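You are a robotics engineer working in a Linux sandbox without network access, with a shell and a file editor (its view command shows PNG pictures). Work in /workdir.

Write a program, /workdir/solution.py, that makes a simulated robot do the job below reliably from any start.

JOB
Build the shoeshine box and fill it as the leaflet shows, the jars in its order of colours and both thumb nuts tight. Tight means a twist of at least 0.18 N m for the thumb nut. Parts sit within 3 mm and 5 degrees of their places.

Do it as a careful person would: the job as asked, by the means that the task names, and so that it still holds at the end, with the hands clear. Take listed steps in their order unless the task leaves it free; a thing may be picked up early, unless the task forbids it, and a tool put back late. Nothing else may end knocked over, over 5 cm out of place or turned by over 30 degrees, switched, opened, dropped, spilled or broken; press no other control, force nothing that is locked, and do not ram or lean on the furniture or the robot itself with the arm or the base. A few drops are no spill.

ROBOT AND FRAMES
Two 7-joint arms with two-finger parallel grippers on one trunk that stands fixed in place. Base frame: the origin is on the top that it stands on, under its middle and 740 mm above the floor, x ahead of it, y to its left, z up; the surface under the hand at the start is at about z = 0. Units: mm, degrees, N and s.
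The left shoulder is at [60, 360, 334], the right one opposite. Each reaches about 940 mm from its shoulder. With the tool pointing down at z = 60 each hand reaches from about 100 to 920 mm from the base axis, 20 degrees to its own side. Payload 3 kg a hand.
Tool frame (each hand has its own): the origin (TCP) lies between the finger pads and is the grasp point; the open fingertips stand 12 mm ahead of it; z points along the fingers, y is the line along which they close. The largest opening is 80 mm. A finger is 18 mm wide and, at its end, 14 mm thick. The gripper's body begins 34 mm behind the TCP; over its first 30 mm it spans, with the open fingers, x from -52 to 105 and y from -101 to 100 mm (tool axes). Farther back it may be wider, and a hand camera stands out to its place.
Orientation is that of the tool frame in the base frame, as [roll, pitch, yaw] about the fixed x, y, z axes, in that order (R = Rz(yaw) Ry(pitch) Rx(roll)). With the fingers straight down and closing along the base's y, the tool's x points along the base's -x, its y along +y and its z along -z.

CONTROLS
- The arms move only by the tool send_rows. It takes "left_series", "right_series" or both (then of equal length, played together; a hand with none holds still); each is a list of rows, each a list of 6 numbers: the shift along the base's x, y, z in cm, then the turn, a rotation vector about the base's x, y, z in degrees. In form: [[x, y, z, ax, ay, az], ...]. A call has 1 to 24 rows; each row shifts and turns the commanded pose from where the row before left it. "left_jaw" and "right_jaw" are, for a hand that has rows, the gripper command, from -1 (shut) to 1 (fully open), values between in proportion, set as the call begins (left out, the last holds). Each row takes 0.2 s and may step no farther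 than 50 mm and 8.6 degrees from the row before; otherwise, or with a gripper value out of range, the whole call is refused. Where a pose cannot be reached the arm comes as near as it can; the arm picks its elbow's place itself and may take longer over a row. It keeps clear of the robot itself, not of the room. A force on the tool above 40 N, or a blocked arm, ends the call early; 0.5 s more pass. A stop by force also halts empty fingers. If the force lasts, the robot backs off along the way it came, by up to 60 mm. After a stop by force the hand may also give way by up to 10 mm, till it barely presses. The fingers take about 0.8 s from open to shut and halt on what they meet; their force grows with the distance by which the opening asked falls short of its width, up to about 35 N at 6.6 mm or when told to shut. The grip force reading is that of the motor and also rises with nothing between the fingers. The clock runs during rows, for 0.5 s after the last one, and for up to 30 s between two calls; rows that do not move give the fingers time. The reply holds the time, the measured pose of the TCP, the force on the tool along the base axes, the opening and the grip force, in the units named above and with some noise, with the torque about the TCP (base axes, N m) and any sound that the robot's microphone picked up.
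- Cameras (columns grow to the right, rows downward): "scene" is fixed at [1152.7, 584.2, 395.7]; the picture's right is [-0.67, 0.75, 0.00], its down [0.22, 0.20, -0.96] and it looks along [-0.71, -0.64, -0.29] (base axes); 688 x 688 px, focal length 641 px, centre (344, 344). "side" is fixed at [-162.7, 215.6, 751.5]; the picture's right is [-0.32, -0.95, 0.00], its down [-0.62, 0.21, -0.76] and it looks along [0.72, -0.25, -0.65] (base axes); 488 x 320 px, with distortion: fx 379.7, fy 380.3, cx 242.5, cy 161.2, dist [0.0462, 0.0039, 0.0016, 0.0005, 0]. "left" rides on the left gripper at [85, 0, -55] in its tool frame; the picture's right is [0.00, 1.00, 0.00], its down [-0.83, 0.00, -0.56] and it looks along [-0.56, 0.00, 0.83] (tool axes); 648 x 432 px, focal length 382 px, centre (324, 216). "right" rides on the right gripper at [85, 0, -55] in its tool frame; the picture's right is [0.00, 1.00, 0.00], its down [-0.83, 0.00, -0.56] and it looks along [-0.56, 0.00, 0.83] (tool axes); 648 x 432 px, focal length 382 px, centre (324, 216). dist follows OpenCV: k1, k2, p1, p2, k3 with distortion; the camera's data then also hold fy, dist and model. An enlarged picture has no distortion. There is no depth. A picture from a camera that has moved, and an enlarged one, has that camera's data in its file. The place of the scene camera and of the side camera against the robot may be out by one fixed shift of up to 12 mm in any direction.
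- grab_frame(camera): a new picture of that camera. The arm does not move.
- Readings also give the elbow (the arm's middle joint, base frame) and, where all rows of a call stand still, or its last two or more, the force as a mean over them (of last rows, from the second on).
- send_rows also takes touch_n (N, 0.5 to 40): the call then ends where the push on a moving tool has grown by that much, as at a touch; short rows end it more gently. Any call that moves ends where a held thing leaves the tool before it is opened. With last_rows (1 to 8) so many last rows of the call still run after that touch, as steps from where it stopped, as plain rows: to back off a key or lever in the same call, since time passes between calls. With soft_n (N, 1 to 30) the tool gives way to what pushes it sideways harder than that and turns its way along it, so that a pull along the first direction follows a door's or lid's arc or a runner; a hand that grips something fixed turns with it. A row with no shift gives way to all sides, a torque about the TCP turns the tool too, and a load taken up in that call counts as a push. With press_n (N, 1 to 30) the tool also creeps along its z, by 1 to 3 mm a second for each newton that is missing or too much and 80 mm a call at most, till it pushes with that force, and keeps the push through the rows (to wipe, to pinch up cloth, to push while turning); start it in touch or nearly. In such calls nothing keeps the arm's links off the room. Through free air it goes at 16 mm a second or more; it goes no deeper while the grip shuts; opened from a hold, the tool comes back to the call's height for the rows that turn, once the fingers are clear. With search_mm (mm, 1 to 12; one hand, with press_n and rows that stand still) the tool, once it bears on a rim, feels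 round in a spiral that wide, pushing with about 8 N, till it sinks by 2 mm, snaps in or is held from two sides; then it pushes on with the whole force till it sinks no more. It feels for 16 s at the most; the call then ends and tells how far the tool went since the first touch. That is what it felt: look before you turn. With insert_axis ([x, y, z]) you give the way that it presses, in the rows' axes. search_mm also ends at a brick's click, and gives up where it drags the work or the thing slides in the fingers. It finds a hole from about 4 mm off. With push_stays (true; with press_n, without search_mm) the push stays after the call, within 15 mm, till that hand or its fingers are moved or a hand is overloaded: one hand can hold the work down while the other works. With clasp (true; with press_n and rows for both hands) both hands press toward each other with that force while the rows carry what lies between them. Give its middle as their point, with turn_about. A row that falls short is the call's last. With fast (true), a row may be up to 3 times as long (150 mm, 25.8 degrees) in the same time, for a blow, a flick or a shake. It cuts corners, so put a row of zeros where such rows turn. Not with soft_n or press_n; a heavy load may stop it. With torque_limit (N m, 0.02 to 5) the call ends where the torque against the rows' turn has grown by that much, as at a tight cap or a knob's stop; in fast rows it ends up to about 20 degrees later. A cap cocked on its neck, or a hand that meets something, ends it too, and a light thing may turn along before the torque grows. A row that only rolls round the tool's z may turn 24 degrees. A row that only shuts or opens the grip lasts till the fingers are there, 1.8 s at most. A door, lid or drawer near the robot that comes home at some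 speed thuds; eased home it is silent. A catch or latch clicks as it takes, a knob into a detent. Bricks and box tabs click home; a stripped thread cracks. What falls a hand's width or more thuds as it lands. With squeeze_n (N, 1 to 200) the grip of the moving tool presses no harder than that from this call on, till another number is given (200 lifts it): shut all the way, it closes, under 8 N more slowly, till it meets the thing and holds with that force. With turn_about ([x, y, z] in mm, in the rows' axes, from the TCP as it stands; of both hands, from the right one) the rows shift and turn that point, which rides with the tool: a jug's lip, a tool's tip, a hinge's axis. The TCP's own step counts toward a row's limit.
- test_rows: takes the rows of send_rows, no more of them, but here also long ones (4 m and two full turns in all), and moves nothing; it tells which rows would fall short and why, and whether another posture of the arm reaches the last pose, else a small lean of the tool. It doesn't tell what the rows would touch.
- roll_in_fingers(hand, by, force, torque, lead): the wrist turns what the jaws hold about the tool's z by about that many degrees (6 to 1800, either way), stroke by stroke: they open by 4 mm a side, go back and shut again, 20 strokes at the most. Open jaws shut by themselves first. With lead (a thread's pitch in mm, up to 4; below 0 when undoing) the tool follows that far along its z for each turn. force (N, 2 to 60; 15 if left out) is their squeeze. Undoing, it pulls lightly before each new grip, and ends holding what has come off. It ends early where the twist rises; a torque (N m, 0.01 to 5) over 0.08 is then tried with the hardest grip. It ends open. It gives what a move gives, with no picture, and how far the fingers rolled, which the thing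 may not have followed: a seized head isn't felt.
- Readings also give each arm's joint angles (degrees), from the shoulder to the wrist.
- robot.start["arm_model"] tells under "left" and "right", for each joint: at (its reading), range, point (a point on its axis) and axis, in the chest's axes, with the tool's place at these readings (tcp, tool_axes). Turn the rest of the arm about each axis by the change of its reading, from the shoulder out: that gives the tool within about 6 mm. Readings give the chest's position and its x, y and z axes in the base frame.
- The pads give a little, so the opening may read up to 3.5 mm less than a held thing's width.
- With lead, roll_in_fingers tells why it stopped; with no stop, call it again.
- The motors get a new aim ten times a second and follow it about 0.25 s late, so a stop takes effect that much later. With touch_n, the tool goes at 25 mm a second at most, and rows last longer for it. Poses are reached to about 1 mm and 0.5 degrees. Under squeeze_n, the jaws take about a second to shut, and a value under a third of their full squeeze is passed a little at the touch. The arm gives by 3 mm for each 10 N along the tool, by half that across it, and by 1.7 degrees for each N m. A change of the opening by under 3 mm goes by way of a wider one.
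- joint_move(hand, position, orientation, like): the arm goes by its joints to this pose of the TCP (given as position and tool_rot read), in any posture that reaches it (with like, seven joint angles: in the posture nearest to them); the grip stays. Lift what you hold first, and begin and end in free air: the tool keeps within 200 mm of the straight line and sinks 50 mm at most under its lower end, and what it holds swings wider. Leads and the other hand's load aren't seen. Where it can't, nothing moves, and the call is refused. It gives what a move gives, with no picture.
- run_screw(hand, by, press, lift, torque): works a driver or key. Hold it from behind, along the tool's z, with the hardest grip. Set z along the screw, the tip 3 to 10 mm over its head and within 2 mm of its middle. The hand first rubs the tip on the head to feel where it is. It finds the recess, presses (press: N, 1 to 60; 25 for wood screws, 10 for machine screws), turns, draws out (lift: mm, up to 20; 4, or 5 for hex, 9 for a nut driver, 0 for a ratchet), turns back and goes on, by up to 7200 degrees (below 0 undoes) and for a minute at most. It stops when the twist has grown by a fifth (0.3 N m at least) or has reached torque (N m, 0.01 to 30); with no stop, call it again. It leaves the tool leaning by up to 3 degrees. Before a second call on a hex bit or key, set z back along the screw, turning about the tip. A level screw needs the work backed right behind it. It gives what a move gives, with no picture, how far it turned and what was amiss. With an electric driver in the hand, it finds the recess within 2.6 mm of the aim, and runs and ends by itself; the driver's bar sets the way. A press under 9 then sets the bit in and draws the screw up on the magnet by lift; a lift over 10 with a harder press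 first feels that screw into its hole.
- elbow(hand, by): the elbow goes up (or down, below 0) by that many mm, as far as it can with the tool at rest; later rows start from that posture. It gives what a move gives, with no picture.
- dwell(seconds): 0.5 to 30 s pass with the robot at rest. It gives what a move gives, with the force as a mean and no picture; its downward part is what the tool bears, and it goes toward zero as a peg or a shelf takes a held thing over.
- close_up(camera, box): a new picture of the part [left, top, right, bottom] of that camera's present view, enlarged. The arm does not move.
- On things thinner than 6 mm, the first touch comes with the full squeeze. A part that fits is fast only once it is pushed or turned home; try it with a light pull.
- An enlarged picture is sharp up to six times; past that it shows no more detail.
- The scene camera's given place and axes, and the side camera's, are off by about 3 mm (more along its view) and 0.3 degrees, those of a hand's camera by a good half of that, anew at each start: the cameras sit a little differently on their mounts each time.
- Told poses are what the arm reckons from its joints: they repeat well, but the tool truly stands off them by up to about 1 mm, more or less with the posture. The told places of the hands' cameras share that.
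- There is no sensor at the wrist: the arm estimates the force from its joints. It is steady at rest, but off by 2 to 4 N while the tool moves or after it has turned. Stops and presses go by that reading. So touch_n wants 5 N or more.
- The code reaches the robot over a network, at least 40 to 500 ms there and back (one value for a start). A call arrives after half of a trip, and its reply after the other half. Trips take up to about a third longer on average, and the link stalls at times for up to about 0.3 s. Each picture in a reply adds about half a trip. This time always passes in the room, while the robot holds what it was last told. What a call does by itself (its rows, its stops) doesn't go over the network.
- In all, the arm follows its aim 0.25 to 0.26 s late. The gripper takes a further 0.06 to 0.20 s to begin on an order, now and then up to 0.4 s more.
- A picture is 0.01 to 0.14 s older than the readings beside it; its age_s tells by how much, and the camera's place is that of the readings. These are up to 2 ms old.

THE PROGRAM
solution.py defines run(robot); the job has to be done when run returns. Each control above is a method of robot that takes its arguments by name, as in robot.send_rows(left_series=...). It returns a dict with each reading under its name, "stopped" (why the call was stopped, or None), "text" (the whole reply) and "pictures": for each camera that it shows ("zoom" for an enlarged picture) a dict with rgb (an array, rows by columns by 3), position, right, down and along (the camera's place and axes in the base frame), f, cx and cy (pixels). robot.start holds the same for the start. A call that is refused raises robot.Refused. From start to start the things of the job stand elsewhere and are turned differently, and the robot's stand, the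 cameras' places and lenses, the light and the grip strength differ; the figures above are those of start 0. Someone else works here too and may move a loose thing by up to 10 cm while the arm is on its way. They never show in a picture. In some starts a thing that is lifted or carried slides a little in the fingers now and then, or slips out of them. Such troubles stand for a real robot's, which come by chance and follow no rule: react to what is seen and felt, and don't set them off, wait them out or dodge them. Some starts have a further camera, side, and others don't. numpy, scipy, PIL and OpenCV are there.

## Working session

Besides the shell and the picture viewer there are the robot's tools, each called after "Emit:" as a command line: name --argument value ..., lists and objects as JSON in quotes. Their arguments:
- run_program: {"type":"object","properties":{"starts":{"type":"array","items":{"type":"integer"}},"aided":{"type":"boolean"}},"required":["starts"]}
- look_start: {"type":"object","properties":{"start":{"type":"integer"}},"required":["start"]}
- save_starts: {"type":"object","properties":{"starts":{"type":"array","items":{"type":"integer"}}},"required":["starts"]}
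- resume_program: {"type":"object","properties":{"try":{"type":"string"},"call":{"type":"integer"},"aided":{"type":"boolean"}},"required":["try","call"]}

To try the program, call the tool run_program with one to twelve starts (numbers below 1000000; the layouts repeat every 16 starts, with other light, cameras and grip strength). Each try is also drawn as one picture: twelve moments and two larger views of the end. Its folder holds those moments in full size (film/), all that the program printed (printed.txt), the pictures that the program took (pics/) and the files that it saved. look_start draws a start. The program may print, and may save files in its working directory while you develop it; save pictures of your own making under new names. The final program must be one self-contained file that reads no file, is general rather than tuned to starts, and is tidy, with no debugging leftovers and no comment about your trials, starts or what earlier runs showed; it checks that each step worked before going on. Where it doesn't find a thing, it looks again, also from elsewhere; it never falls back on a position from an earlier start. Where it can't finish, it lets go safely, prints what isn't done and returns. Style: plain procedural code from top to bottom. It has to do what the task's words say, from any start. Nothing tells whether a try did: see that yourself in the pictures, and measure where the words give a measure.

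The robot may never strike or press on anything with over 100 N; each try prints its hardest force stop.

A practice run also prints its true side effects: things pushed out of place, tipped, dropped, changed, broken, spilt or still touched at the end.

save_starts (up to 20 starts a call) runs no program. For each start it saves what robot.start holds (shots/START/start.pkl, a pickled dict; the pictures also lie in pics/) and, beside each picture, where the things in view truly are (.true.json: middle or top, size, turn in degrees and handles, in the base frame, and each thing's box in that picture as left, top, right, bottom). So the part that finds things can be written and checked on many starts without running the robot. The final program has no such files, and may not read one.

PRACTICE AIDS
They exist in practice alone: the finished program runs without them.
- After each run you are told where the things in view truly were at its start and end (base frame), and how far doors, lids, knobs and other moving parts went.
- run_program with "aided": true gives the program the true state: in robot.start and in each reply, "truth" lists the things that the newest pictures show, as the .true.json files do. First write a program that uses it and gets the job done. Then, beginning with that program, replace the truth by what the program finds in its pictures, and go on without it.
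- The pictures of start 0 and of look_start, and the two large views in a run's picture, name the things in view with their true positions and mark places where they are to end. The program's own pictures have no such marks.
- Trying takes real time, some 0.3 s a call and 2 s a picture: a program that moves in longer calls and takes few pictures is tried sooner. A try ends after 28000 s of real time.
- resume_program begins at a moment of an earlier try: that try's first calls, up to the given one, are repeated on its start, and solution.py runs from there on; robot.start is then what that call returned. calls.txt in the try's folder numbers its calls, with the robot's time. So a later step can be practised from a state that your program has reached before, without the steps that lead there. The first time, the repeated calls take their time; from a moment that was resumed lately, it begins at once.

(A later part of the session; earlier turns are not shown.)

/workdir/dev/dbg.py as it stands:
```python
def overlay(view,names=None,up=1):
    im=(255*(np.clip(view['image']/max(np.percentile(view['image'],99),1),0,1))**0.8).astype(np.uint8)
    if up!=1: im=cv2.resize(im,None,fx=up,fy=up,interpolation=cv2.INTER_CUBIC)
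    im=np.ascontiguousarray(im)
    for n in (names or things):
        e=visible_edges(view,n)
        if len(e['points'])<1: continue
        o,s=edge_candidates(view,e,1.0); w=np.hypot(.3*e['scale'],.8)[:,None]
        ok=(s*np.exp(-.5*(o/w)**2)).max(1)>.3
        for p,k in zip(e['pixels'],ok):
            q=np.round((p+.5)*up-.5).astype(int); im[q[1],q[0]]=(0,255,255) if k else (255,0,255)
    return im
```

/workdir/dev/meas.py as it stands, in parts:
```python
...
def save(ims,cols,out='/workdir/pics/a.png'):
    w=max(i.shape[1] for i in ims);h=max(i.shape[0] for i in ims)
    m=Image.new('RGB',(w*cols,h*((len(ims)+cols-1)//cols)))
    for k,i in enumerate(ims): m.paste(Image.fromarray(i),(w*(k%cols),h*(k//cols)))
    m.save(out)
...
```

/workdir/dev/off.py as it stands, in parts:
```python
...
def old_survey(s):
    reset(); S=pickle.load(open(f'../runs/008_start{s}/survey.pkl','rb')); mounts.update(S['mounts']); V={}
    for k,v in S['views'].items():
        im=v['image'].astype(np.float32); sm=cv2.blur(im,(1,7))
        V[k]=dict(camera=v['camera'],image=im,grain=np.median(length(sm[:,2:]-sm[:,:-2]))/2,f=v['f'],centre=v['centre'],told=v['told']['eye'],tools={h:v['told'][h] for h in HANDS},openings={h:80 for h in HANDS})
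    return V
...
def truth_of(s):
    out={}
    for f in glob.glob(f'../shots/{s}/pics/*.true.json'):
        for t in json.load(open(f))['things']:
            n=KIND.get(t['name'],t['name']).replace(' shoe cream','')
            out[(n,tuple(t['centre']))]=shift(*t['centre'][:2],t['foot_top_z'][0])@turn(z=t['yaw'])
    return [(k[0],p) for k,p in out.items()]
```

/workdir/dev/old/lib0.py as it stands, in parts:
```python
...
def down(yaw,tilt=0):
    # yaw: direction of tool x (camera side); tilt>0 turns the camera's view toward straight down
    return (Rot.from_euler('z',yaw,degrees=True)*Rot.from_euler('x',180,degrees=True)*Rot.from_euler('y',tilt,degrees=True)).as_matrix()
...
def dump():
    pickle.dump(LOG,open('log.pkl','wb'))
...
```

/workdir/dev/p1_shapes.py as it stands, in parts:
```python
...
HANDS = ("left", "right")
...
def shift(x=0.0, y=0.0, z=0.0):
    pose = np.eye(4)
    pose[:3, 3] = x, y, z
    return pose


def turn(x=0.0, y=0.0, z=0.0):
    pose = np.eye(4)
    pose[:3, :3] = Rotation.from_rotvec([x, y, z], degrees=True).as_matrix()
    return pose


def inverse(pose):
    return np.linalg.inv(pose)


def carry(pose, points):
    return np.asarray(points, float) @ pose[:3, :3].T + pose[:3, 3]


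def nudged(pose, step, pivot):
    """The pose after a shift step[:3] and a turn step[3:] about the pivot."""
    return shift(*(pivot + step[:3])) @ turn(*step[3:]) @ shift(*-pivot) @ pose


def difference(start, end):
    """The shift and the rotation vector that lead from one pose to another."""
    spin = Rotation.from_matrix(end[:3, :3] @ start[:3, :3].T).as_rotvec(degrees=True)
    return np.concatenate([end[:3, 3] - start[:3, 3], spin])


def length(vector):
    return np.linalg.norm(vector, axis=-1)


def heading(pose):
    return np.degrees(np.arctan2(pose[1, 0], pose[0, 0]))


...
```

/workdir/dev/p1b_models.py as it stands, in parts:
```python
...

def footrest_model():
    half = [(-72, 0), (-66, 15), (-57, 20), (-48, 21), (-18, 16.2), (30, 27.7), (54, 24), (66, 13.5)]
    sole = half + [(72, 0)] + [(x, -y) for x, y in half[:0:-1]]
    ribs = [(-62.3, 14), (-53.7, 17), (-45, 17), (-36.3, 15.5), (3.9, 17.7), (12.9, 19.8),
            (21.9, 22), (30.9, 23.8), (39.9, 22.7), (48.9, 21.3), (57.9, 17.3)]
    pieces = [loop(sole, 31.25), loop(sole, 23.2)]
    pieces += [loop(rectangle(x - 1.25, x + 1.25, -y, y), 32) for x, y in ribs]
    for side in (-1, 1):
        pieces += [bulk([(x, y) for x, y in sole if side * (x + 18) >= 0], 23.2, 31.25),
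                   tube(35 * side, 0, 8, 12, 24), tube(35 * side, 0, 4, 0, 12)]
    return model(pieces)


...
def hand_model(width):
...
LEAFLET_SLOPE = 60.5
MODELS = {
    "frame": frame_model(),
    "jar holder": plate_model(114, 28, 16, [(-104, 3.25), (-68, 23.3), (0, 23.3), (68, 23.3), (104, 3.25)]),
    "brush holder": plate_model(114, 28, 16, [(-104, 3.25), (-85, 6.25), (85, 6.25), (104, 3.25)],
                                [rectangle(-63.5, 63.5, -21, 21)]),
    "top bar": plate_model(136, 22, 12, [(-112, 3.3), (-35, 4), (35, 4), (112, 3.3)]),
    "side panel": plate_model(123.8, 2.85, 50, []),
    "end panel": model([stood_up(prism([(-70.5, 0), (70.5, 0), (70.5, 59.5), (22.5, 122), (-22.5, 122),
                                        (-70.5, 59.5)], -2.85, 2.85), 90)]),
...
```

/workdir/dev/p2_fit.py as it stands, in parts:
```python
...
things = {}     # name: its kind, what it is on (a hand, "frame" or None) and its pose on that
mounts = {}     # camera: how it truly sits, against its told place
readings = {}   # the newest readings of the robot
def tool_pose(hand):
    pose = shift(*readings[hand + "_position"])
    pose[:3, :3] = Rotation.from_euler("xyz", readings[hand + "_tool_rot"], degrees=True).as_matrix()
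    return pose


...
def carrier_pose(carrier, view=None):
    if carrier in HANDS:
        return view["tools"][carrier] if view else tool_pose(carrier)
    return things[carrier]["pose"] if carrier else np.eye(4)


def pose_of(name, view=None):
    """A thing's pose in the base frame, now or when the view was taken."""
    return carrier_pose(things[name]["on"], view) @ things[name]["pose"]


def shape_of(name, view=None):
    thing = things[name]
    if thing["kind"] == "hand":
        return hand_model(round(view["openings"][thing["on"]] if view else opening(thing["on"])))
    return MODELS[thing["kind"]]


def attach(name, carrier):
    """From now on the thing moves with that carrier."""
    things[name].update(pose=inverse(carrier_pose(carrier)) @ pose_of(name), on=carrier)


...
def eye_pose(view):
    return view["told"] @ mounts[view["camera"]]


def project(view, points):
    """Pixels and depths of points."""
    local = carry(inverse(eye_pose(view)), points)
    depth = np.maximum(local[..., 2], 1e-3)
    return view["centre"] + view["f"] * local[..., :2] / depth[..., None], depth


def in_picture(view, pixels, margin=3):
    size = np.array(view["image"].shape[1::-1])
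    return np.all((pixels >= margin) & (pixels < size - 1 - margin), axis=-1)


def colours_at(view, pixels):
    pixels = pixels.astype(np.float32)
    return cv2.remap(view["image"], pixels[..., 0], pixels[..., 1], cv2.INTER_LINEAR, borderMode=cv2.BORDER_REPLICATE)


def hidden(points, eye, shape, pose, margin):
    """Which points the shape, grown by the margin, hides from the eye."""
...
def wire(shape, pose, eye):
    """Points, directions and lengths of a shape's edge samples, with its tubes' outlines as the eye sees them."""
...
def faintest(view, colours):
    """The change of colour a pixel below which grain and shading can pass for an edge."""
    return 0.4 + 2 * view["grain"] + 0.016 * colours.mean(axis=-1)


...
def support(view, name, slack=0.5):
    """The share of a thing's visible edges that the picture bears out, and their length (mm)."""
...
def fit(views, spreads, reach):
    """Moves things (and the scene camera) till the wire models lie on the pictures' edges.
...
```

```bash
cd /workdir/dev; export OMP_NUM_THREADS=1 OPENBLAS_NUM_THREADS=1
cat > p3_find.py <<'E'
# ---------------------------------------------------------------- searching pictures

def lattice(xs, ys, zs):
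    return np.stack(np.meshgrid(xs, ys, zs), axis=-1).reshape(-1, 3).astype(float)


# A paint is its shares of red and blue (percent) and its log brightness, then how far each may differ.
PAINTS = {
    "wood": ((45.8, 21.8, 0.0), (2.5, 2.0, 0.6)), "dark wood": ((48.5, 20.8, -0.5), (4.5, 4.0, 0.6)),
    "pale wood": ((43.1, 23.1, 0.25), (1.6, 1.3, 0.4)), "brass": ((51.3, 11.0, 0.0), (4.0, 4.0, 0.7)),
    "iron": ((33.5, 33.3, 0.3), (2.0, 2.0, 0.6)), "bristle": ((35.0, 32.0, -1.5), (5.0, 5.0, 0.6)),
    "paper": ((34.5, 32.0, 0.3), (2.5, 2.5, 0.6)), "black": ((34.0, 32.7, -0.85), (2.5, 2.5, 0.45)),
    "red": ((55.0, 22.0, -0.3), (6.0, 4.0, 0.6)), "blue": ((21.4, 50.4, -0.4), (5.0, 7.0, 0.6)),
}
# Points in each kind of thing that show its paint.
PAINTED = {
    "frame": lattice((-129, 129), (-80, 80), (8, 60)),
    "jar holder": lattice((-98, -34, 34, 98), (-19, 19), (12,)),
    "brush holder": lattice((-100, -74, 74, 100), (-17, 17), (12,)),
    "top bar": lattice((-125, -60, 60, 125), (-12, 12), (8,)),
    "side panel": lattice((-110, -30, 30, 110), (0,), (35, 46)),
    "end panel": lattice((-22, 0, 22), (0,), (90, 114)),
    "jar": lattice((-12, 0, 12), (-12, 12), (42,)),
    "dauber": lattice((-6, 0, 6), (-6, 0, 6), (97,)),
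    "brush": lattice((-50, -17, 17, 50), (-9, 9), (30,)),
    "nut": lattice((-6, 6), (-6, 6), (10,)),
    "footrest": lattice((-49.4, -20, 26.4, 53.4), (-10, 10), (30,)),
    "leaflet": carry(turn(x=LEAFLET_SLOPE), lattice((-195, -95, 40, 192), (30, 70), (0,))),
}


def paint_match(view, colours, paint):
    """How well colours agree with a paint (0 to 1), judged against the white of the camera's own fingers."""
    hand = view["camera"]
    side = view["openings"][hand] / 2 + 12
    fingers = project(view, carry(view["tools"][hand], lattice((8.7,), (-side, side), (-2, 2, 6))))[0]
    balanced = (colours + 1) / np.median(colours_at(view, fingers[None])[0] + 1, axis=0)
    shares = 100 * balanced[..., ::2] / balanced.sum(axis=-1, keepdims=True)
    brightness = np.log((colours.mean(axis=-1, keepdims=True) + 1) / np.median(view["image"].mean(axis=2)))
    middle, spread = PAINTS[paint]
    return np.exp(-0.5 * length((np.concatenate([shares, brightness], axis=-1) - middle) / spread) ** 4)


def edge_maps(view, slack):
    """For each of eight directions, how plainly an edge runs that way within slack pixels of each pixel."""
    image = view["image"]
    gx, gy = (cv2.Sobel(image, cv2.CV_32F, 1 - k, k) / 8 for k in (0, 1))
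    xx, yy, xy = (gx * gx).sum(axis=2), (gy * gy).sum(axis=2), (gx * gy).sum(axis=2)
    contrast = np.sqrt(xx + yy) / (1.5 * faintest(view, image))
    normal = 0.5 * np.arctan2(2 * xy, xx - yy)
    disc = cv2.getStructuringElement(cv2.MORPH_ELLIPSE, (2 * slack + 1,) * 2)
    maps = [contrast ** 2 / (1 + contrast ** 2) * np.sin(normal - k * np.pi / 8) ** 10 for k in range(8)]
    return np.array([cv2.GaussianBlur(cv2.dilate(m, disc), (0, 0), slack) for m in maps])


def look_up(view, maps, pixels, *layers):
    column, row = np.moveaxis(pixels.round().clip(0, np.array(maps.shape[:-3:-1]) - 1).astype(int), -1, 0)
    return maps[(*layers, row, column)] * in_picture(view, pixels)


def scan(view, name, poses, offsets, slack, count):
    """The best few of all these poses with all these offsets, by the thing's paint and edges."""
    shape, eye = shape_of(name), eye_pose(view)[:3, 3]
    painted = paint_match(view, view["image"], things[name]["paint"])
    edges = edge_maps(view, slack)
    finds = []
    for pose in poses:
        spots = carry(pose, PAINTED[things[name]["kind"]])
        places = offsets[look_up(view, painted, project(view, spots[[0, -1]] + offsets[:, None])[0]).max(axis=1) > 0.3]
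        paint = look_up(view, painted, project(view, spots + places[:, None])[0]).mean(axis=1)
        points, tangents, spans = wire(shape, pose, eye)
        sight = (points - eye) / length(points - eye)[:, None]
        shown = np.cumsum(spans * length(np.cross(tangents, sight)) * ~hidden(points, eye, shape, pose, -0.12))
        score = paint
        for samples, kept in ((16, 4000), (90, 150)):
            best = np.argsort(-score)[:kept]
            places, paint = places[best], paint[best]
            index = np.searchsorted(shown, (np.arange(samples) + 0.5) / samples * shown[-1])
            pixels, ahead = (project(view, points[index] + step * tangents[index] + places[:, None])[0] for step in (0, 1))
            way = np.round(np.angle((ahead - pixels) @ [1, 1j]) * 8 / np.pi).astype(int) % 8
            score = (0.3 + paint) * (0.1 + look_up(view, edges, pixels, way).mean(axis=1))
        finds += [(score[k], shift(*places[k]) @ pose) for k in np.argsort(-score)[:40]]
    middle = shape["corners"].mean(axis=0)
    taken = [carry(pose_of(other), middle) for other in things if other != name and shape_of(other) is shape]
    chosen = []
    for _, pose in sorted(finds, key=lambda find: -find[0]):
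        if len(chosen) < count and all(length(carry(pose, middle) - place) > 15 for place in taken) and all(
                np.abs(difference(pose, other)).max() > 5 for other in chosen):
            chosen.append(pose)
    return chosen


def likeness(view, name):
    """How well the view bears out a thing's edges and paint, from 0 to 1."""
    spots = project(view, carry(pose_of(name, view), PAINTED[things[name]["kind"]]))[0]
    paint = paint_match(view, colours_at(view, spots[None])[0], things[name]["paint"])
    return support(view, name)[0] * np.where(in_picture(view, spots), 0.4 + 0.6 * paint, 1).mean()


def settle_on_best(view, name, poses, spread, reach):
    """Fits a thing from each of the poses, keeps the best result and returns its likeness."""
    results = [(0.0, things[name]["pose"])]
    for pose in poses:
        things[name]["pose"] = inverse(carrier_pose(things[name]["on"], view)) @ pose
        fit([view], {name: spread}, reach)
        results.append((likeness(view, name), things[name]["pose"]))
    score, things[name]["pose"] = max(results, key=lambda result: result[0])
    return score


E
cat > t_find.py <<'E'
exec(open('off.py').read())
PARTS=[('frame','frame','wood',0,180,'F'),('leaflet','leaflet','paper',2,360,'P'),('jar holder','jar holder','wood',9,180,'L'),('brush holder','brush holder','wood',9,180,'L')]+[(c+' jar','jar',c,9,0,'L') for c in('black','red','blue')]+[('brush','brush','pale wood',9,180,'L'),('dauber 1','dauber','bristle',9,0,'L'),('dauber 2','dauber','bristle',9,0,'L'),('top bar','top bar','wood',17,180,'R'),('footrest','footrest','iron',12,360,'R'),('nut 1','nut','brass',9,30,'R'),('nut 2','nut','brass',9,30,'R'),('end panel 1','end panel','dark wood',9,180,'R'),('end panel 2','end panel','dark wood',9,180,'R'),('side panel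 1','side panel','dark wood',9,180,'R'),('side panel 2','side panel','dark wood',9,180,'R')]
ims=[];res={}
for s in map(int,sys.argv[1:]):
    V=old_survey(s); T=truth_of(s)
    for h in HANDS: readings[h+'_gripper_width']=80
    for name,kind,paint,z,sym,vk in PARTS:
        t0=time.time(); v=V[vk]; e=eye_pose(v)[:3,3]
        things[name]=dict(kind=kind,paint=paint,on=None,pose=np.eye(4))
        r=length(MODELS[kind]['corners'][:,:2]).max()
        poses=[shift(e[0],e[1],z)@turn(z=a) for a in np.arange(0,sym+1e-3,np.degrees(5/r))]
        c=scan(v,name,poses,lattice(np.arange(-260,260,4),np.arange(-340,340,4),(0,)),2,5); t1=time.time()
        sc=settle_on_best(v,name,c,(4,4,3,.2,.2,3),6)
        p=things[name]['pose']; tr=[q for n,q in T if n==name.rstrip(' 12')] or [p]
        q=min(tr,key=lambda q:length(q[:3,3]-p[:3,3])); d=difference(q,p); d[5]=(d[5]+sym/2)%sym-sym/2 if sym else 0
        res.setdefault(name,[]).append([sc,*d[[0,1,2,5]],t1-t0,time.time()-t1])
    ims+=[overlay(V[k]) for k in 'LRPF']
for n,r in res.items(): r=np.array(r); print(n.ljust(13),r[:,0],np.abs(r[:,1:]).max(0).round(1))
save(ims[:4],2)
E
time python3 t_find.py 12 0 3
```

```text
frame         [0.54 0.48 0.53] [0.8 0.7 2.4 0.5 5.6 0.2]
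leaflet       [0.93 0.91 0.89] [0.  0.  0.  0.  6.9 0.1]
jar holder    [0.77 0.74 0.62] [2.9 1.2 2.1 0.2 1.8 0.1]
brush holder  [0.86 0.84 0.85] [2.7 1.2 2.5 0.2 1.8 0.1]
black jar     [0.84 0.77 0.82] [3.1 1.3 3.9 0.  0.3 0.1]
red jar       [0.73 0.48 0.72] [2.7 0.6 3.1 0.  0.3 0.1]
blue jar      [0.8  0.82 0.76] [3.5 1.6 3.1 0.  0.3 0.1]
brush         [0.67 0.7  0.71] [7.8 1.  1.4 0.5 0.7 0.1]
dauber 1      [0.65 0.62 0.6 ] [3.6 0.5 2.5 0.  0.3 0.1]
dauber 2      [0.55 0.61 0.45] [4.6 0.6 1.1 0.  0.3 0.1]
top bar       [0.91 0.84 0.86] [1.1 0.4 1.7 0.3 2.1 0.1]
footrest      [0.9  0.83 0.89] [0.8 0.4 0.8 0.1 2.7 0.1]
nut 1         [0.8  0.78 0.81] [ 0.8 51.8  1.   0.9  0.3  0.1]
nut 2         [0.76 0.73 0.81] [ 0.6 53.3  2.2 11.   0.3  0.1]
end panel 1   [0.73 0.68 0.71] [1.4 0.2 2.  0.2 0.9 0.1]
end panel 2   [0.62 0.59 0.45] [89.1 17.1  1.7  0.1  0.9  0.1]
side panel 1  [0.63 0.64 0.58] [79.1 10.2  2.5  0.1  1.6  0.1]
side panel 2  [0.55 0.61 0.5 ] [80.  19.3  3.9  0.2  1.6  0.1]
real	1m28.094s
user	1m27.627s
sys	0m0.233s
```

View /workdir/pics/a.png

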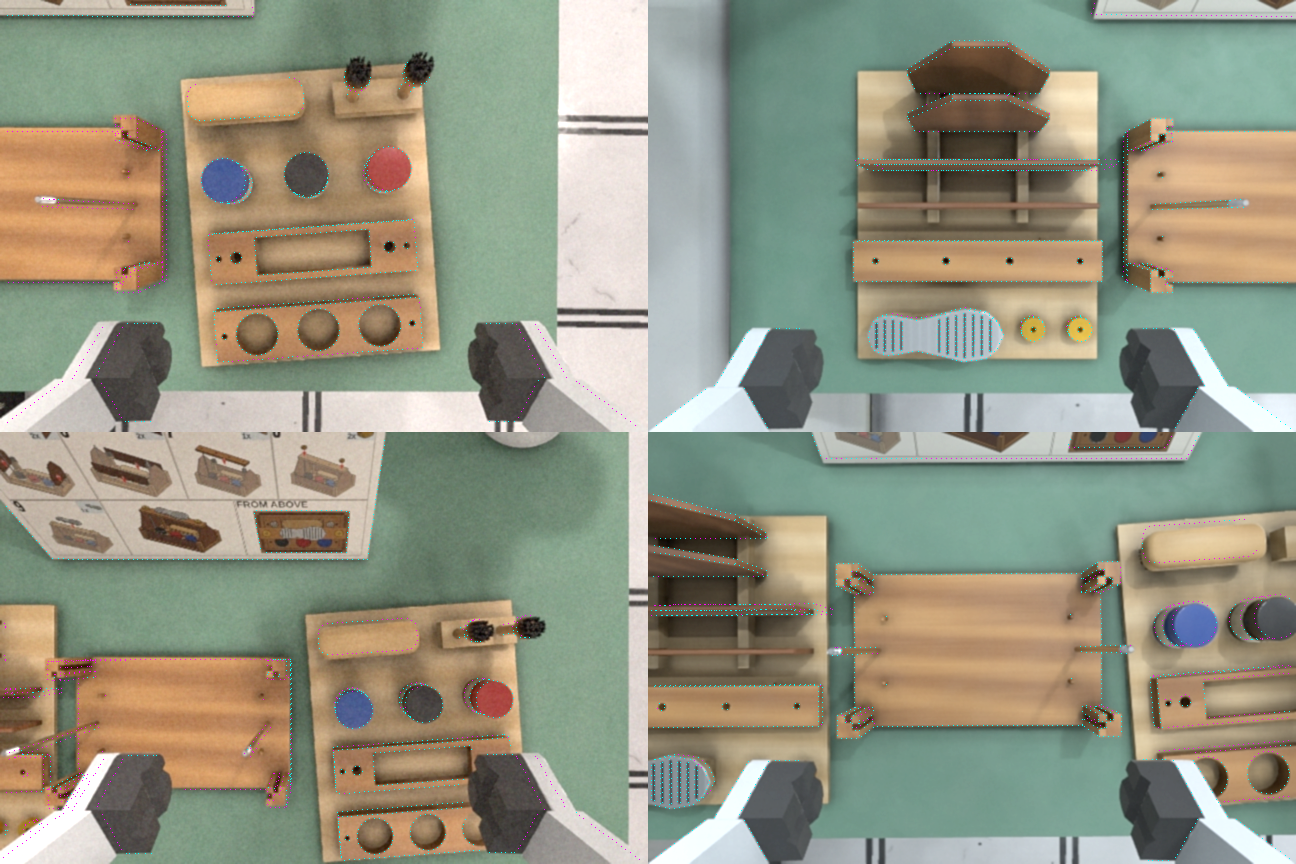

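```bash
cd /workdir/dev; export OMP_NUM_THREADS=1 OPENBLAS_NUM_THREADS=1
cat > p4_move.py <<'E'
# ---------------------------------------------------------------- moving

WRIST_MIDDLE = {"left": 100.0, "right": 260.0}
LOWEST_WAY = 50.0   # clears the boards with their racks and stands


def pointing_down(yaw, tilt=0.0):
    """The tool pointing down with its camera toward yaw; tilt swings the camera's view toward straight down."""
    return turn(z=yaw) @ turn(x=180) @ turn(y=tilt)


def note(reply):
    readings.update({key: value for key, value in reply.items() if key != "pictures"})
    return reply


def send(robot, hand, steps, **options):
    """Sends steps (mm and degrees) to one arm and tells why they were stopped, if they were."""
    rows = [[float(value) for value in step * np.array([0.1, 0.1, 0.1, 1, 1, 1])] for step in steps]
    for first in range(0, len(rows), 24):
        stopped = note(robot.send_rows(**{hand + "_series": rows[first:first + 24]}, **options))["stopped"]
        if stopped:
            return stopped
    return None


def between(hand, start, end, shares):
    """Poses on the straight way between two, with the wrist turning through the middle of its range."""
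    middle = pointing_down(WRIST_MIDDLE[hand])
    first, last = difference(middle, start), difference(middle, end)
    steps = [first + share * (last - first) for share in shares]
    return [shift(*step[:3]) @ turn(*step[3:]) @ middle for step in steps]


def move(robot, hand, goals, stride=40.0, **options):
    """Takes the tool through the poses, by at most stride mm a row."""
    path = [tool_pose(hand)]
    for goal in goals:
        halfway = difference(path[-1], between(hand, path[-1], goal, [0.5])[0])
        count = int(max(2 * length(halfway[:3]) / stride, 2 * length(halfway[3:]) / 8)) + 1
        sizes = np.array([0.4] + [1] * count + [0.4] if count > 1 else [1])
        path += between(hand, path[-1], goal, np.cumsum(sizes) / sizes.sum())
    return send(robot, hand, [difference(a, b) for a, b in zip(path, path[1:])], **options)


def trim(robot, hand, goal, points, tolerance):
    """Corrects the tool till these points (tool frame) are within the tolerance of where the goal puts them."""
    for _ in range(8):
        if length((carry(tool_pose(hand), points) - carry(goal, points)) * [1, 1, 0.3]).max() < tolerance:
            return
        send(robot, hand, [0.7 * difference(tool_pose(hand), goal).clip(-4, 4)])


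def jaw(hand, width):
    return {hand + "_jaw": float(np.clip(width / 40 - 1, -1, 1))}


def set_jaws(robot, hand, width):
    send(robot, hand, [np.zeros(6)] * 2, **jaw(hand, width))


def surroundings(hand, but=None):
    """The faces of everything that doesn't move with this hand."""
    return cKDTree(np.vstack([carry(pose_of(name), shape_of(name)["skin"]) for name in things
                              if name != but and things[name]["on"] != hand]), balanced_tree=False)


def gap(obstacles, points, enough):
    return min(obstacles.query(points, distance_upper_bound=enough)[0].min(), enough)


def at_height(pose, height):
    return shift(z=height - pose[2, 3]) @ pose


def cross_over(robot, hand, goal, **options):
    """Goes up and across to above the goal, as low as the things on the way allow."""
    start, obstacles = tool_pose(hand), surroundings(hand)
    load = np.vstack([carry(thing["pose"], shape_of(name)["skin"][::3]) for name, thing in things.items()
                      if thing["on"] == hand])
    way = between(hand, start, goal, np.linspace(0, 1, int(length(difference(start, goal)) / 15) + 2))
    swept = np.vstack([carry(at_height(pose, 0), load) for pose in way])
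    height = max(start[2, 3], goal[2, 3], LOWEST_WAY - swept[:, 2].min())
    while height < 400 and gap(obstacles, swept + [0, 0, height], 18) < 18:
        height += 15
    return move(robot, hand, [at_height(start, height), at_height(goal, height)], **options)


def travel(robot, hand, goal, **options):
    stopped = cross_over(robot, hand, goal, **options)
    return stopped or (move(robot, hand, [goal]) if tool_pose(hand)[2, 3] > goal[2, 3] + 5 else None)


# ---------------------------------------------------------------- looking

CAMERA_PLACE = np.array([85.0, 0.0, -55.0])
CAMERA_SLANT = 34.15


def snap(robot, camera):
    return make_view(note(robot.grab_frame(camera=camera))["pictures"][camera], camera)


def zoom(robot, camera, points):
    """An enlarged picture that just takes in the points."""
    whole = make_view(robot.start["pictures"][camera], camera)
    if camera in HANDS:
        whole["told"] = tool_pose(camera) @ shift(*CAMERA_PLACE) @ turn(y=-CAMERA_SLANT) @ turn(z=90)
    full = np.array(whole["image"].shape[1::-1])
    pixels = project(whole, points)[0].clip(0, full)
    size = full * np.clip(((np.ptp(pixels, axis=0) + 16) / full).max(), 1 / 6, 1)
    corner = ((pixels.min(0) + pixels.max(0) - size) / 2).clip(0, full - size)
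    box = [int(round(value)) for value in (*corner, *(corner + size))]
    return make_view(note(robot.close_up(camera=camera, box=box))["pictures"]["zoom"], camera)


def overhead(x, y, z):
    """The tool pose that puts the camera there, looking straight down."""
    return shift(x, y, z) @ pointing_down(180, CAMERA_SLANT) @ shift(*-CAMERA_PLACE)


def calibrate_mount(robot, hand):
    """Finds how the camera sits on the hand from where it shows the open fingers."""
    name = hand + " hand"
    pads = [lattice((-9, 9), (side * 37, side * 62), (-10, 14)) for side in (-1, 1)]
    views = [zoom(robot, hand, carry(tool_pose(hand), pad)) for pad in pads]
    results = []
    for guess in lattice((-2, 2), (-3, 0, 3), (0,)):
        things[name]["pose"] = shift(*guess)
        fit(views, {name: (3, 3, 3, 0.08, 0.08, 0.08)}, 5)
        results.append((min(support(view, name, 0.2)[0] for view in views), things[name]["pose"]))
    score, pose = max(results, key=lambda result: result[0])
    things[name]["pose"] = np.eye(4)
    if score > 0.5:
        seat = inverse(views[0]["tools"][hand]) @ views[0]["told"]
        mounts[hand] = inverse(seat) @ inverse(pose) @ seat
    return score > 0.5


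E
cat > p5_job.py <<'E'
# ---------------------------------------------------------------- the kit

def kind(rest, turns, grips=(), width=0, wide=0, loose=0, entry=0, fits=()):
    """What handling a kind of part needs.

    rest: its height as laid out; turns: how many turns about its upright leave it the same;
    grips: (x, z, yaw, tilt) of the tool on it; width, wide, loose: the opening to hold it, to take it
    and to let it go; entry: how far it sinks into its place; fits: the points of it that go in first.
    """
    return {"rest": rest, "turns": [turn(z=360 * k / turns) for k in range(turns)],
            "grips": [shift(x, 0, z) @ pointing_down(yaw, tilt) for x, z, yaw, tilt in grips],
            "width": width, "wide": wide, "loose": loose, "entry": entry, "fits": lattice(fits, (0,), (0,))}


KINDS = {
    "frame": kind(0, 2),
    "leaflet": kind(2, 1),
    "jar holder": kind(9, 2, [(28, 17, 0, 0)], 56, 70, 66, 12, (-104, 104)),
    "brush holder": kind(9, 2, [(28, 19, 0, 0)], 56, 68, 59, 12, (-104, 104)),
    "jar": kind(9, 24, [(0, 40, 0, 0)], 45, 62, 52, 16, (0,)),
    "dauber": kind(9, 24, [(0, 86, 0, 0)], 24.6, 42, 36, 16, (0,)),
    "brush": kind(9, 2, [(0, 34, 0, 0)], 40, 54, 47, 16, (-55, 55)),
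    "end panel": kind(9, 2, [(16, 120, 0, 0)], 5.7, 24, 14, 56, (-70, 70)),
    "side panel": kind(9, 2, [(34, 48, 0, 20)], 5.7, 24, 12, 56, (-124, 124)),
    "top bar": kind(17, 2, [(20, 11, 0, 20)], 44, 60, 60, 28, (-112, 112)),
    "nut": kind(9, 12, [(0, 14.5, 15, 0)], 26, 40, 40, 16, (0,)),
    "footrest": kind(12, 1, [(-18, 30, 0, 0), (-18, 30, 180, 0)], 34, 56, 56, 12, (-35, 35)),
}
LOOSE = (4, 4, 3, 0.3, 0.3, 3)
HELD = (1.5, 0.5, 1.5, 0.5, 2, 0.7)
FRAME = (1.5, 1.5, 1, 0.15, 0.15, 0.4)
SCENE = (4, 4, 4, 0.15, 0.15, 0.15)


def steps_for(colours):
    """The leaflet's steps: each part's name and its place on the frame."""
    return ([("jar holder", shift(0, -36, 12)), ("brush holder", shift(0, 36, 12))]
            + [(colour + " jar", shift(x, -36, 12)) for colour, x in zip(colours, (-68, 0, 68))]
            + [("first dauber", shift(-85, 36, 12)), ("second dauber", shift(85, 36, 12)), ("brush", shift(0, 36, 12))][::-1]
            + [("first end panel", shift(129, 0, 12) @ turn(z=90)), ("second end panel", shift(-129, 0, 12) @ turn(z=90)),
               ("first side panel", shift(0, 75, 12)), ("second side panel", shift(0, -75, 12)),
               ("top bar", shift(0, 0, 134)), ("first nut", shift(112, 0, 146)), ("second nut", shift(-112, 0, 146)),
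               ("footrest", shift(0, 0, 134))])


def search(view, name, kind, paint):
    things[name] = {"kind": kind, "paint": paint, "on": None, "pose": np.eye(4)}
    x, y, _ = eye_pose(view)[:3, 3]
    radius = length(MODELS[kind]["corners"][:, :2]).max()
    poses = [shift(x, y, KINDS[kind]["rest"]) @ turn(z=yaw)
             for yaw in np.arange(0, 360 / len(KINDS[kind]["turns"]), np.degrees(5 / min(radius, 120)))]
    offsets = lattice(np.arange(-260, 260, 4), np.arange(-340, 340, 4), (0,))
    return settle_on_best(view, name, scan(view, name, poses, offsets, 2, 5), LOOSE, 6)


def park(robot, hand):
    travel(robot, hand, shift(400, 500, 380) @ pointing_down(150) if hand == "left" else shift(450, -450, 380) @ pointing_down(230))


def survey(robot):
    move(robot, "left", [overhead(510, 230, 450)])
    move(robot, "right", [overhead(510, -410, 450)])
    print([calibrate_mount(robot, hand) for hand in HANDS])
    left, right = snap(robot, "left"), snap(robot, "right")
    move(robot, "left", [overhead(400, 90, 520)])
    paper = snap(robot, "left")
    park(robot, "right")
    move(robot, "left", [overhead(500, -60, 450)])
    middle = snap(robot, "left")
    for view, name, kind, paint in [(middle, "frame", "frame", "wood"), (paper, "leaflet", "leaflet", "paper"),
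            (left, "jar holder", "jar holder", "wood"), (left, "brush holder", "brush holder", "wood"),
            (left, "black jar", "jar", "black"), (left, "red jar", "jar", "red"), (left, "blue jar", "jar", "blue"),
            (left, "brush", "brush", "pale wood"), (left, "first dauber", "dauber", "bristle"), (left, "second dauber", "dauber", "bristle"),
            (right, "top bar", "top bar", "wood"), (right, "footrest", "footrest", "iron"),
            (right, "first nut", "nut", "brass"), (right, "second nut", "nut", "brass"),
            (right, "first end panel", "end panel", "dark wood"), (right, "second end panel", "end panel", "dark wood"),
            (right, "first side panel", "side panel", "dark wood"), (right, "second side panel", "side panel", "dark wood")]:
        print(name, round(search(view, name, kind, paint), 2), things[name]["pose"][:3, 3].round(1), round(heading(things[name]["pose"]), 1))
    if pose_of("frame")[:3, 0] @ pose_of("leaflet")[:3, 0] < 0:
        things["frame"]["pose"] = pose_of("frame") @ turn(z=180)


# ---------------------------------------------------------------- taking and placing

def ease(hand, tool, width, obstacles):
    """How well the hand can work at this pose: by the room around it and the turn of its wrist."""
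    twist = abs(difference(pointing_down(WRIST_MIDDLE[hand]), tool)[5])
    return gap(obstacles, carry(tool, hand_model(width)["skin"]), 14) - twist / 30 - max(twist - 110, 0)


def plan_grip(hand, name, target):
    """The tool's pose on the part, and the part's like poses where it lies and where it goes."""
    part, obstacles = KINDS[things[name]["kind"]], surroundings(hand, but=name)
    plans = []
    for grip in part["grips"]:
        ends = [max(((ease(hand, pose @ spin @ grip, part[width], obstacles), spin) for spin in part["turns"]),
                    key=lambda end: end[0]) for pose, width in ((pose_of(name), "wide"), (target, "loose"))]
        plans.append((ends[0][0] + ends[1][0], grip, ends[0][1], ends[1][1]))
    return max(plans, key=lambda plan: plan[0])[1:]


def take(robot, hand, name, grip):
    part = KINDS[things[name]["kind"]]
    travel(robot, hand, shift(z=60) @ pose_of(name) @ grip, **jaw(hand, part["wide"]))
    view = snap(robot, hand)
    fit([view], {name: LOOSE}, 8)
    goal = pose_of(name) @ grip
    move(robot, hand, [shift(z=25) @ goal])
    view = snap(robot, hand)
    fit([view], {name: FRAME}, 2)
    goal = pose_of(name) @ grip
    move(robot, hand, [shift(z=20) @ goal, goal], 5, touch_n=10)
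    trim(robot, hand, goal, lattice((-30, 30), (0,), (0,)), 0.6)
    set_jaws(robot, hand, 0)
    attach(name, hand)
    move(robot, hand, [shift(z=30) @ tool_pose(hand)], 8)
    fit([snap(robot, hand)], {name: HELD}, 3)


def put(robot, hand, name, place):
    part = KINDS[things[name]["kind"]]
    def goal(height):
        return pose_of("frame") @ shift(z=height) @ place @ inverse(things[name]["pose"])
    cross_over(robot, hand, goal(part["entry"] + 20))
    fit([snap(robot, hand)], {name: HELD, "frame": FRAME}, 4)
    move(robot, hand, [at_height(goal(0), tool_pose(hand)[2, 3]), goal(part["entry"] + 5)], 20)
    views = [snap(robot, hand), zoom(robot, "scene", carry(pose_of("frame"), MODELS["frame"]["corners"]))]
    fit(views[1:], {"scene": SCENE, "frame": (0.01,) * 6}, 12)
    fit(views, {name: HELD, "frame": FRAME, "scene": SCENE}, 2)
    move(robot, hand, [goal(part["entry"] + 2)])
    trim(robot, hand, goal(part["entry"] + 2), carry(things[name]["pose"], part["fits"]), 0.3)
    depth = part["entry"] + 4 if things[name]["kind"] != "nut" else 8
    send(robot, hand, [np.array([0, 0, -2.0, 0, 0, 0])] * int(depth / 2 + 1), touch_n=10)
    print("  seated", difference(pose_of("frame") @ place, pose_of(name)).round(2))
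    if things[name]["kind"] == "nut":
        for _ in range(5):
            reply = note(robot.roll_in_fingers(hand=hand, by=1800, lead=1.25, torque=0.25))
            print(reply["text"])
            if reply["stopped"]:
                break
    set_jaws(robot, hand, part["loose"])
    attach(name, "frame")
    move(robot, hand, [shift(z=45) @ tool_pose(hand)], 15)
    fit([snap(robot, hand)], {name: (1, 1, 1, 1, 1, 1), "frame": FRAME}, 3)
    print("  placed", difference(place, things[name]["pose"]).round(2))


def install(robot, name, place):
    hand = "left" if pose_of(name)[1, 3] > pose_of("frame")[1, 3] else "right"
    park(robot, HANDS[hand == "left"]) if tool_pose(HANDS[hand == "left"])[2, 3] < 370 else None
    grip, here, there = plan_grip(hand, name, pose_of("frame") @ place)
    things[name]["pose"] = things[name]["pose"] @ here
    take(robot, hand, name, grip)
    put(robot, hand, name, place @ there)


def begin(robot):
    for store in (things, mounts, readings):
        store.clear()
    note(robot.start)
    mounts.update({camera: np.eye(4) for camera in (*HANDS, "scene")})
    things.update({hand + " hand": {"kind": "hand", "on": hand, "pose": np.eye(4)} for hand in HANDS})


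def run(robot):
    begin(robot)
    survey(robot)
    for name, place in steps_for(("black", "red", "blue")):
        install(robot, name, place)
E
cat > hook.py <<'E'


# ================= development hooks =================
import pickle,copy,time,traceback
np.set_printoptions(suppress=True,linewidth=220,precision=2)
LOG=[];CNT=[0]
class Spy:
    def __init__(s,r): s.r=r; s.start=r.start; s.Refused=r.Refused
    def __getattr__(s,k):
        f=getattr(s.r,k)
        def g(**a):
            r=f(**a); CNT[0]+=1
            if k not in('grab_frame','close_up','test_rows'):
                h=a.get('hand') or ('left' if 'left_series' in a else 'right')
                o={x:(round(y,2) if isinstance(y,float) else y) for x,y in a.items() if 'series' not in x and x!='hand'}
                print(f"    #{CNT[0]} {r['time_s']:.0f}s {k[:4]} {h[0]}{len(a.get(h+'_series',[]))}",o or '',np.array(r[h+'_position']),np.array(r[h+'_tool_rot']),'F',np.array(r[h+'_ft_force']),'w',r[h+'_gripper_width'],'STOP '+str(r['stopped']) if r['stopped'] else '',*[f'SOUND {r[x]}' for x in r if 'sound' in x.lower() or 'heard' in x.lower()])
            return r
        return g
_mv=make_view
def make_view(p,c):
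    v=_mv(p,c); v['call']=CNT[0]; v['jpg']=cv2.imencode('.png',np.asarray(p['rgb']))[1]; return v
def _light(v): return {k:x for k,x in v.items() if k not in('image','maps')}
_fit=fit; QUIET=[0]
def fit(views,spreads,reach):
    before=copy.deepcopy((things,mounts)); r=_fit(views,spreads,reach)
    if not QUIET[0]:
        LOG.append(dict(views=[_light(v) for v in views],before=before,after=copy.deepcopy((things,mounts)),spreads=spreads,reach=reach,readings=dict(readings)))
        print(f"   fit{len(LOG)-1}",'; '.join(f"{n} d{difference(np.eye(4),inverse(before[0][n]['pose'])@things[n]['pose']).round(1)} s{r[n][:3].max():.2f} {[round(support(v,n)[0],2) for v in views]}" for n in spreads if n in things and max(spreads[n])>.02))
    return r
def quiet(name):
    f=globals()[name]
    def g(*a,**k):
        QUIET[0]+=1
        try: return f(*a,**k)
        finally: QUIET[0]-=1
    globals()[name]=g
for _n in('calibrate_mount','settle_on_best'): quiet(_n)
_install=install;STATES={}
def install(robot,name,*a,**k):
    print('==',name,'after call',CNT[0]); STATES[name]=(CNT[0],copy.deepcopy((things,mounts)))
    if name==globals().get('STOP_AT'): raise KeyboardInterrupt
    return _install(robot,name,*a,**k)
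_run=run
def run(robot):
    try: globals().get('experiment',_run)(Spy(robot))
    except KeyboardInterrupt: pass
    except Exception: print(traceback.format_exc())
    pickle.dump(dict(log=LOG,states=STATES),open('log.pkl','wb'))
    print('\n'.join(['.'*150]*globals().get('PAD',0)))
E
cat > mk.sh <<'E'
#!/bin/sh
# mk.sh [extra files]: dev build;  mk.sh final: clean build
cd /workdir/dev
if [ "$1" = final ]; then cat p1_shapes.py p1b_models.py p2_fit.py p3_find.py p4_move.py p5_job.py > ../solution.py
else cat p1_shapes.py p1b_models.py p2_fit.py p3_find.py p4_move.py p5_job.py hook.py "$@" > ../solution.py; fi
cd ..; python3 -c "import solution" ; rm -rf __pycache__
E
chmod +x mk.sh; python3 - <<'E'
s=open('/workdir/dev/p1_shapes.py').read()
a=s.index('def nudged');b=s.index('def difference')
open('/workdir/dev/p1_shapes.py','w').write(s[:a]+s[b:])
E
./mk.sh
```

```text
(no output)
```

Emit:
run_program --starts '[0]'

```text
start 0: the program ran to its end; ended at 974 s after 447 calls; force stops 0; side effects: none; picture: runs/009_start0/film.png
truly, at the start (base frame, mm): shine box frame middle [500.0, -93.0, 81.0], turned 90.0 degrees; side panel middle [500.0, -403.0, 34.0], turned 90.0 degrees; end panel middle [412.0, -403.0, 70.0], turned 90.0 degrees; dauber middle [369.0, 276.0, 61.0], turned -91.0 degrees; side panel middle [456.0, -403.0, 34.0], turned 90.0 degrees; end panel middle [368.0, -403.0, 70.0], turned 90.0 degrees; dauber middle [370.0, 331.0, 61.0], turned -91.0 degrees; jar holder middle [621.0, 217.0, 17.0], turned 89.0 degrees; brush holder middle [535.0, 219.0, 17.0], turned 89.0 degrees; black shoe cream jar middle [452.0, 220.0, 33.0], turned -91.0 degrees; red shoe cream jar middle [453.0, 305.0, 33.0], turned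 -91.0 degrees; blue shoe cream jar middle [450.0, 135.0, 33.0], turned -91.0 degrees; buffing brush middle [368.0, 161.0, 29.0], turned 89.0 degrees; top bar middle [560.0, -403.0, 23.0], turned 90.0 degrees; footrest middle [637.0, -448.0, 28.0], turned 90.0 degrees; thumb nut middle [637.0, -341.0, 16.0], turned -90.0 degrees
truly, at the end (base frame, mm): shine box frame middle [498.0, -93.0, 81.0], turned 90.0 degrees; side panel middle [500.0, -403.0, 34.0], turned 90.0 degrees; end panel middle [499.0, -222.0, 75.0], turned -180.0 degrees; dauber middle [462.0, -8.0, 66.0], turned -135.0 degrees; side panel middle [456.0, -403.0, 34.0], turned 90.0 degrees; end panel middle [499.0, 36.0, 75.0], turned 0.0 degrees; dauber middle [463.0, -178.0, 66.0], turned 165.0 degrees; jar holder middle [535.0, -94.0, 22.0], turned 90.0 degrees; brush holder middle [463.0, -93.0, 22.0], turned 90.0 degrees; black shoe cream jar middle [535.0, -162.0, 38.0], turned -105.0 degrees; red shoe cream jar middle [535.0, -94.0, 38.0], turned -31.0 degrees; blue shoe cream jar middle [534.0, -25.0, 38.0], turned -103.0 degrees; buffing brush middle [464.0, -93.0, 34.0], turned 90.0 degrees; top bar middle [498.0, -94.0, 142.0], turned 90.0 degrees; footrest middle [498.0, -94.0, 153.0], turned 90.0 degrees; thumb nut middle [499.0, -205.0, 155.0], turned -173.0 degrees
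[-180.    -0.6  -90.7] F [-0.4 -0.9 -0.2] w 55.7 
   fit106 footrest d[-0.1 -0.  -0.   0.1  0.1 -0.1] s0.17 [0.94]
    #426 950s send r8 {'touch_n': 10} [ 636.6 -468.2   41.8] [179.9  -0.6 -91.3] F [-0.6 -0.5  0.7] w 55.7 
    #427 952s send r2 {'right_jaw': -1.0} [ 636.8 -468.3   42.3] [179.9  -0.6 -91.3] F [-0.2  0.5  1.3] w 36.2 
    #428 953s send r6  [ 636.2 -468.3   72. ] [179.9  -0.7 -91.3] F [-1.7 -0.5 -2.6] w 36.2 
   fit107 footrest d[-0.6 -0.1 -0.3  0.1  0.4 -0.1] s0.36 [0.93]
    #430 958s send r18  [ 497.  -110.   211.7] [-179.3    0.2  -89.9] F [-0.6 -0.2 -1.6] w 36.2 
   fit108 footrest d[-0.4  0.2 -0.1 -0.   0.1 -0.2] s0.37 [0.93]; frame d[-2.7  0.6 -0.1  0.3 -0.1 -0.1] s0.18 [0.59]
    #432 960s send r5  [ 498.4 -113.7  182.2] [-179.7    0.6  -89.9] F [ 0.8 -0.2 -1.8] w 36.2 
   fit109 
   fit110 footrest d[ 1.2  0.2 -0.4 -0.2 -0.7  0.1] s0.16 [0.93, 0.77]; frame d[ 0.  -0.1 -1.1 -0.1  0.1 -0. ] s0.19 [0.71, 0.72]
    #435 962s send r1  [ 497.  -113.6  178.1] [-179.7   -0.2  -90.4] F [-0.9  0.5 -1.2] w 36.2 
    #436 963s send r1  [ 498.5 -113.7  177.9] [-179.7   -0.3  -89.9] F [-0.3 -0.6  0.1] w 36.2 
    #437 964s send r1  [ 497.3 -114.5  178.8] [-179.7   -0.3  -89.9] F [-0.1 -0.7 -1.4] w 36.2 
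    #438 964s send r1  [ 497.5 -113.2  178.1] [179.6  -0.4 -90.2] F [-0.2  0.3 -3.7] w 36.2 
    #439 965s send r1  [ 498.1 -113.6  178.7] [-179.8   -0.1  -89.9] F [-0.6 -1.4 -3.2] w 36.2 
    #440 966s send r1  [ 498.1 -113.6  178.2] [-179.9   -0.1  -89.9] F [-0.3 -0.3 -2.2] w 36.2 
    #441 967s send r1  [ 497.9 -113.5  178. ] [-179.5   -0.5  -90.4] F [-0.4 -0.3 -2.4] w 36.2 
    #442 968s send r1  [ 498.  -113.4  178.8] [-179.8   -0.2  -89.9] F [-1.  -0.8 -2.7] w 36.2 
    #443 968s send r1  [ 497.9 -113.5  178.3] [-179.9   -0.2  -89.9] F [-1.7 -0.2 -2.9] w 36.2 
    #444 971s send r9 {'touch_n': 10} [ 498.  -113.9  167.1] [-179.9   -0.2  -89.9] F [0.8 0.7 1.6] w 36.2 STOP stopped in row 9 (right hand): the force on the tool changed by as much as was asked; the commanded pose now lies on the row's line, as far along as the tool got
  seated [-0.03 -0.13  2.79  0.1   0.08  0.12]
    #445 972s send r2 {'right_jaw': 0.4} [ 498.  -113.9  167. ] [-179.9   -0.2  -89.9] F [0.7 0.4 1. ] w 56.3 
    #446 974s send r6  [ 497.7 -113.5  212.7] [-179.9   -0.2  -89.9] F [ 1.9 -0.6  0.5] w 56.3 
   fit111 footrest d[-0.2 -0.3 -0.2  0.3  0.9 -0.1] s0.27 [0.92]; frame d[ 0.   0.4  1.4  0.1 -0.1  0.1] s0.14 [0.63]
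  placed [-0.31 -0.26  2.47  0.37  0.8   0.05]
```

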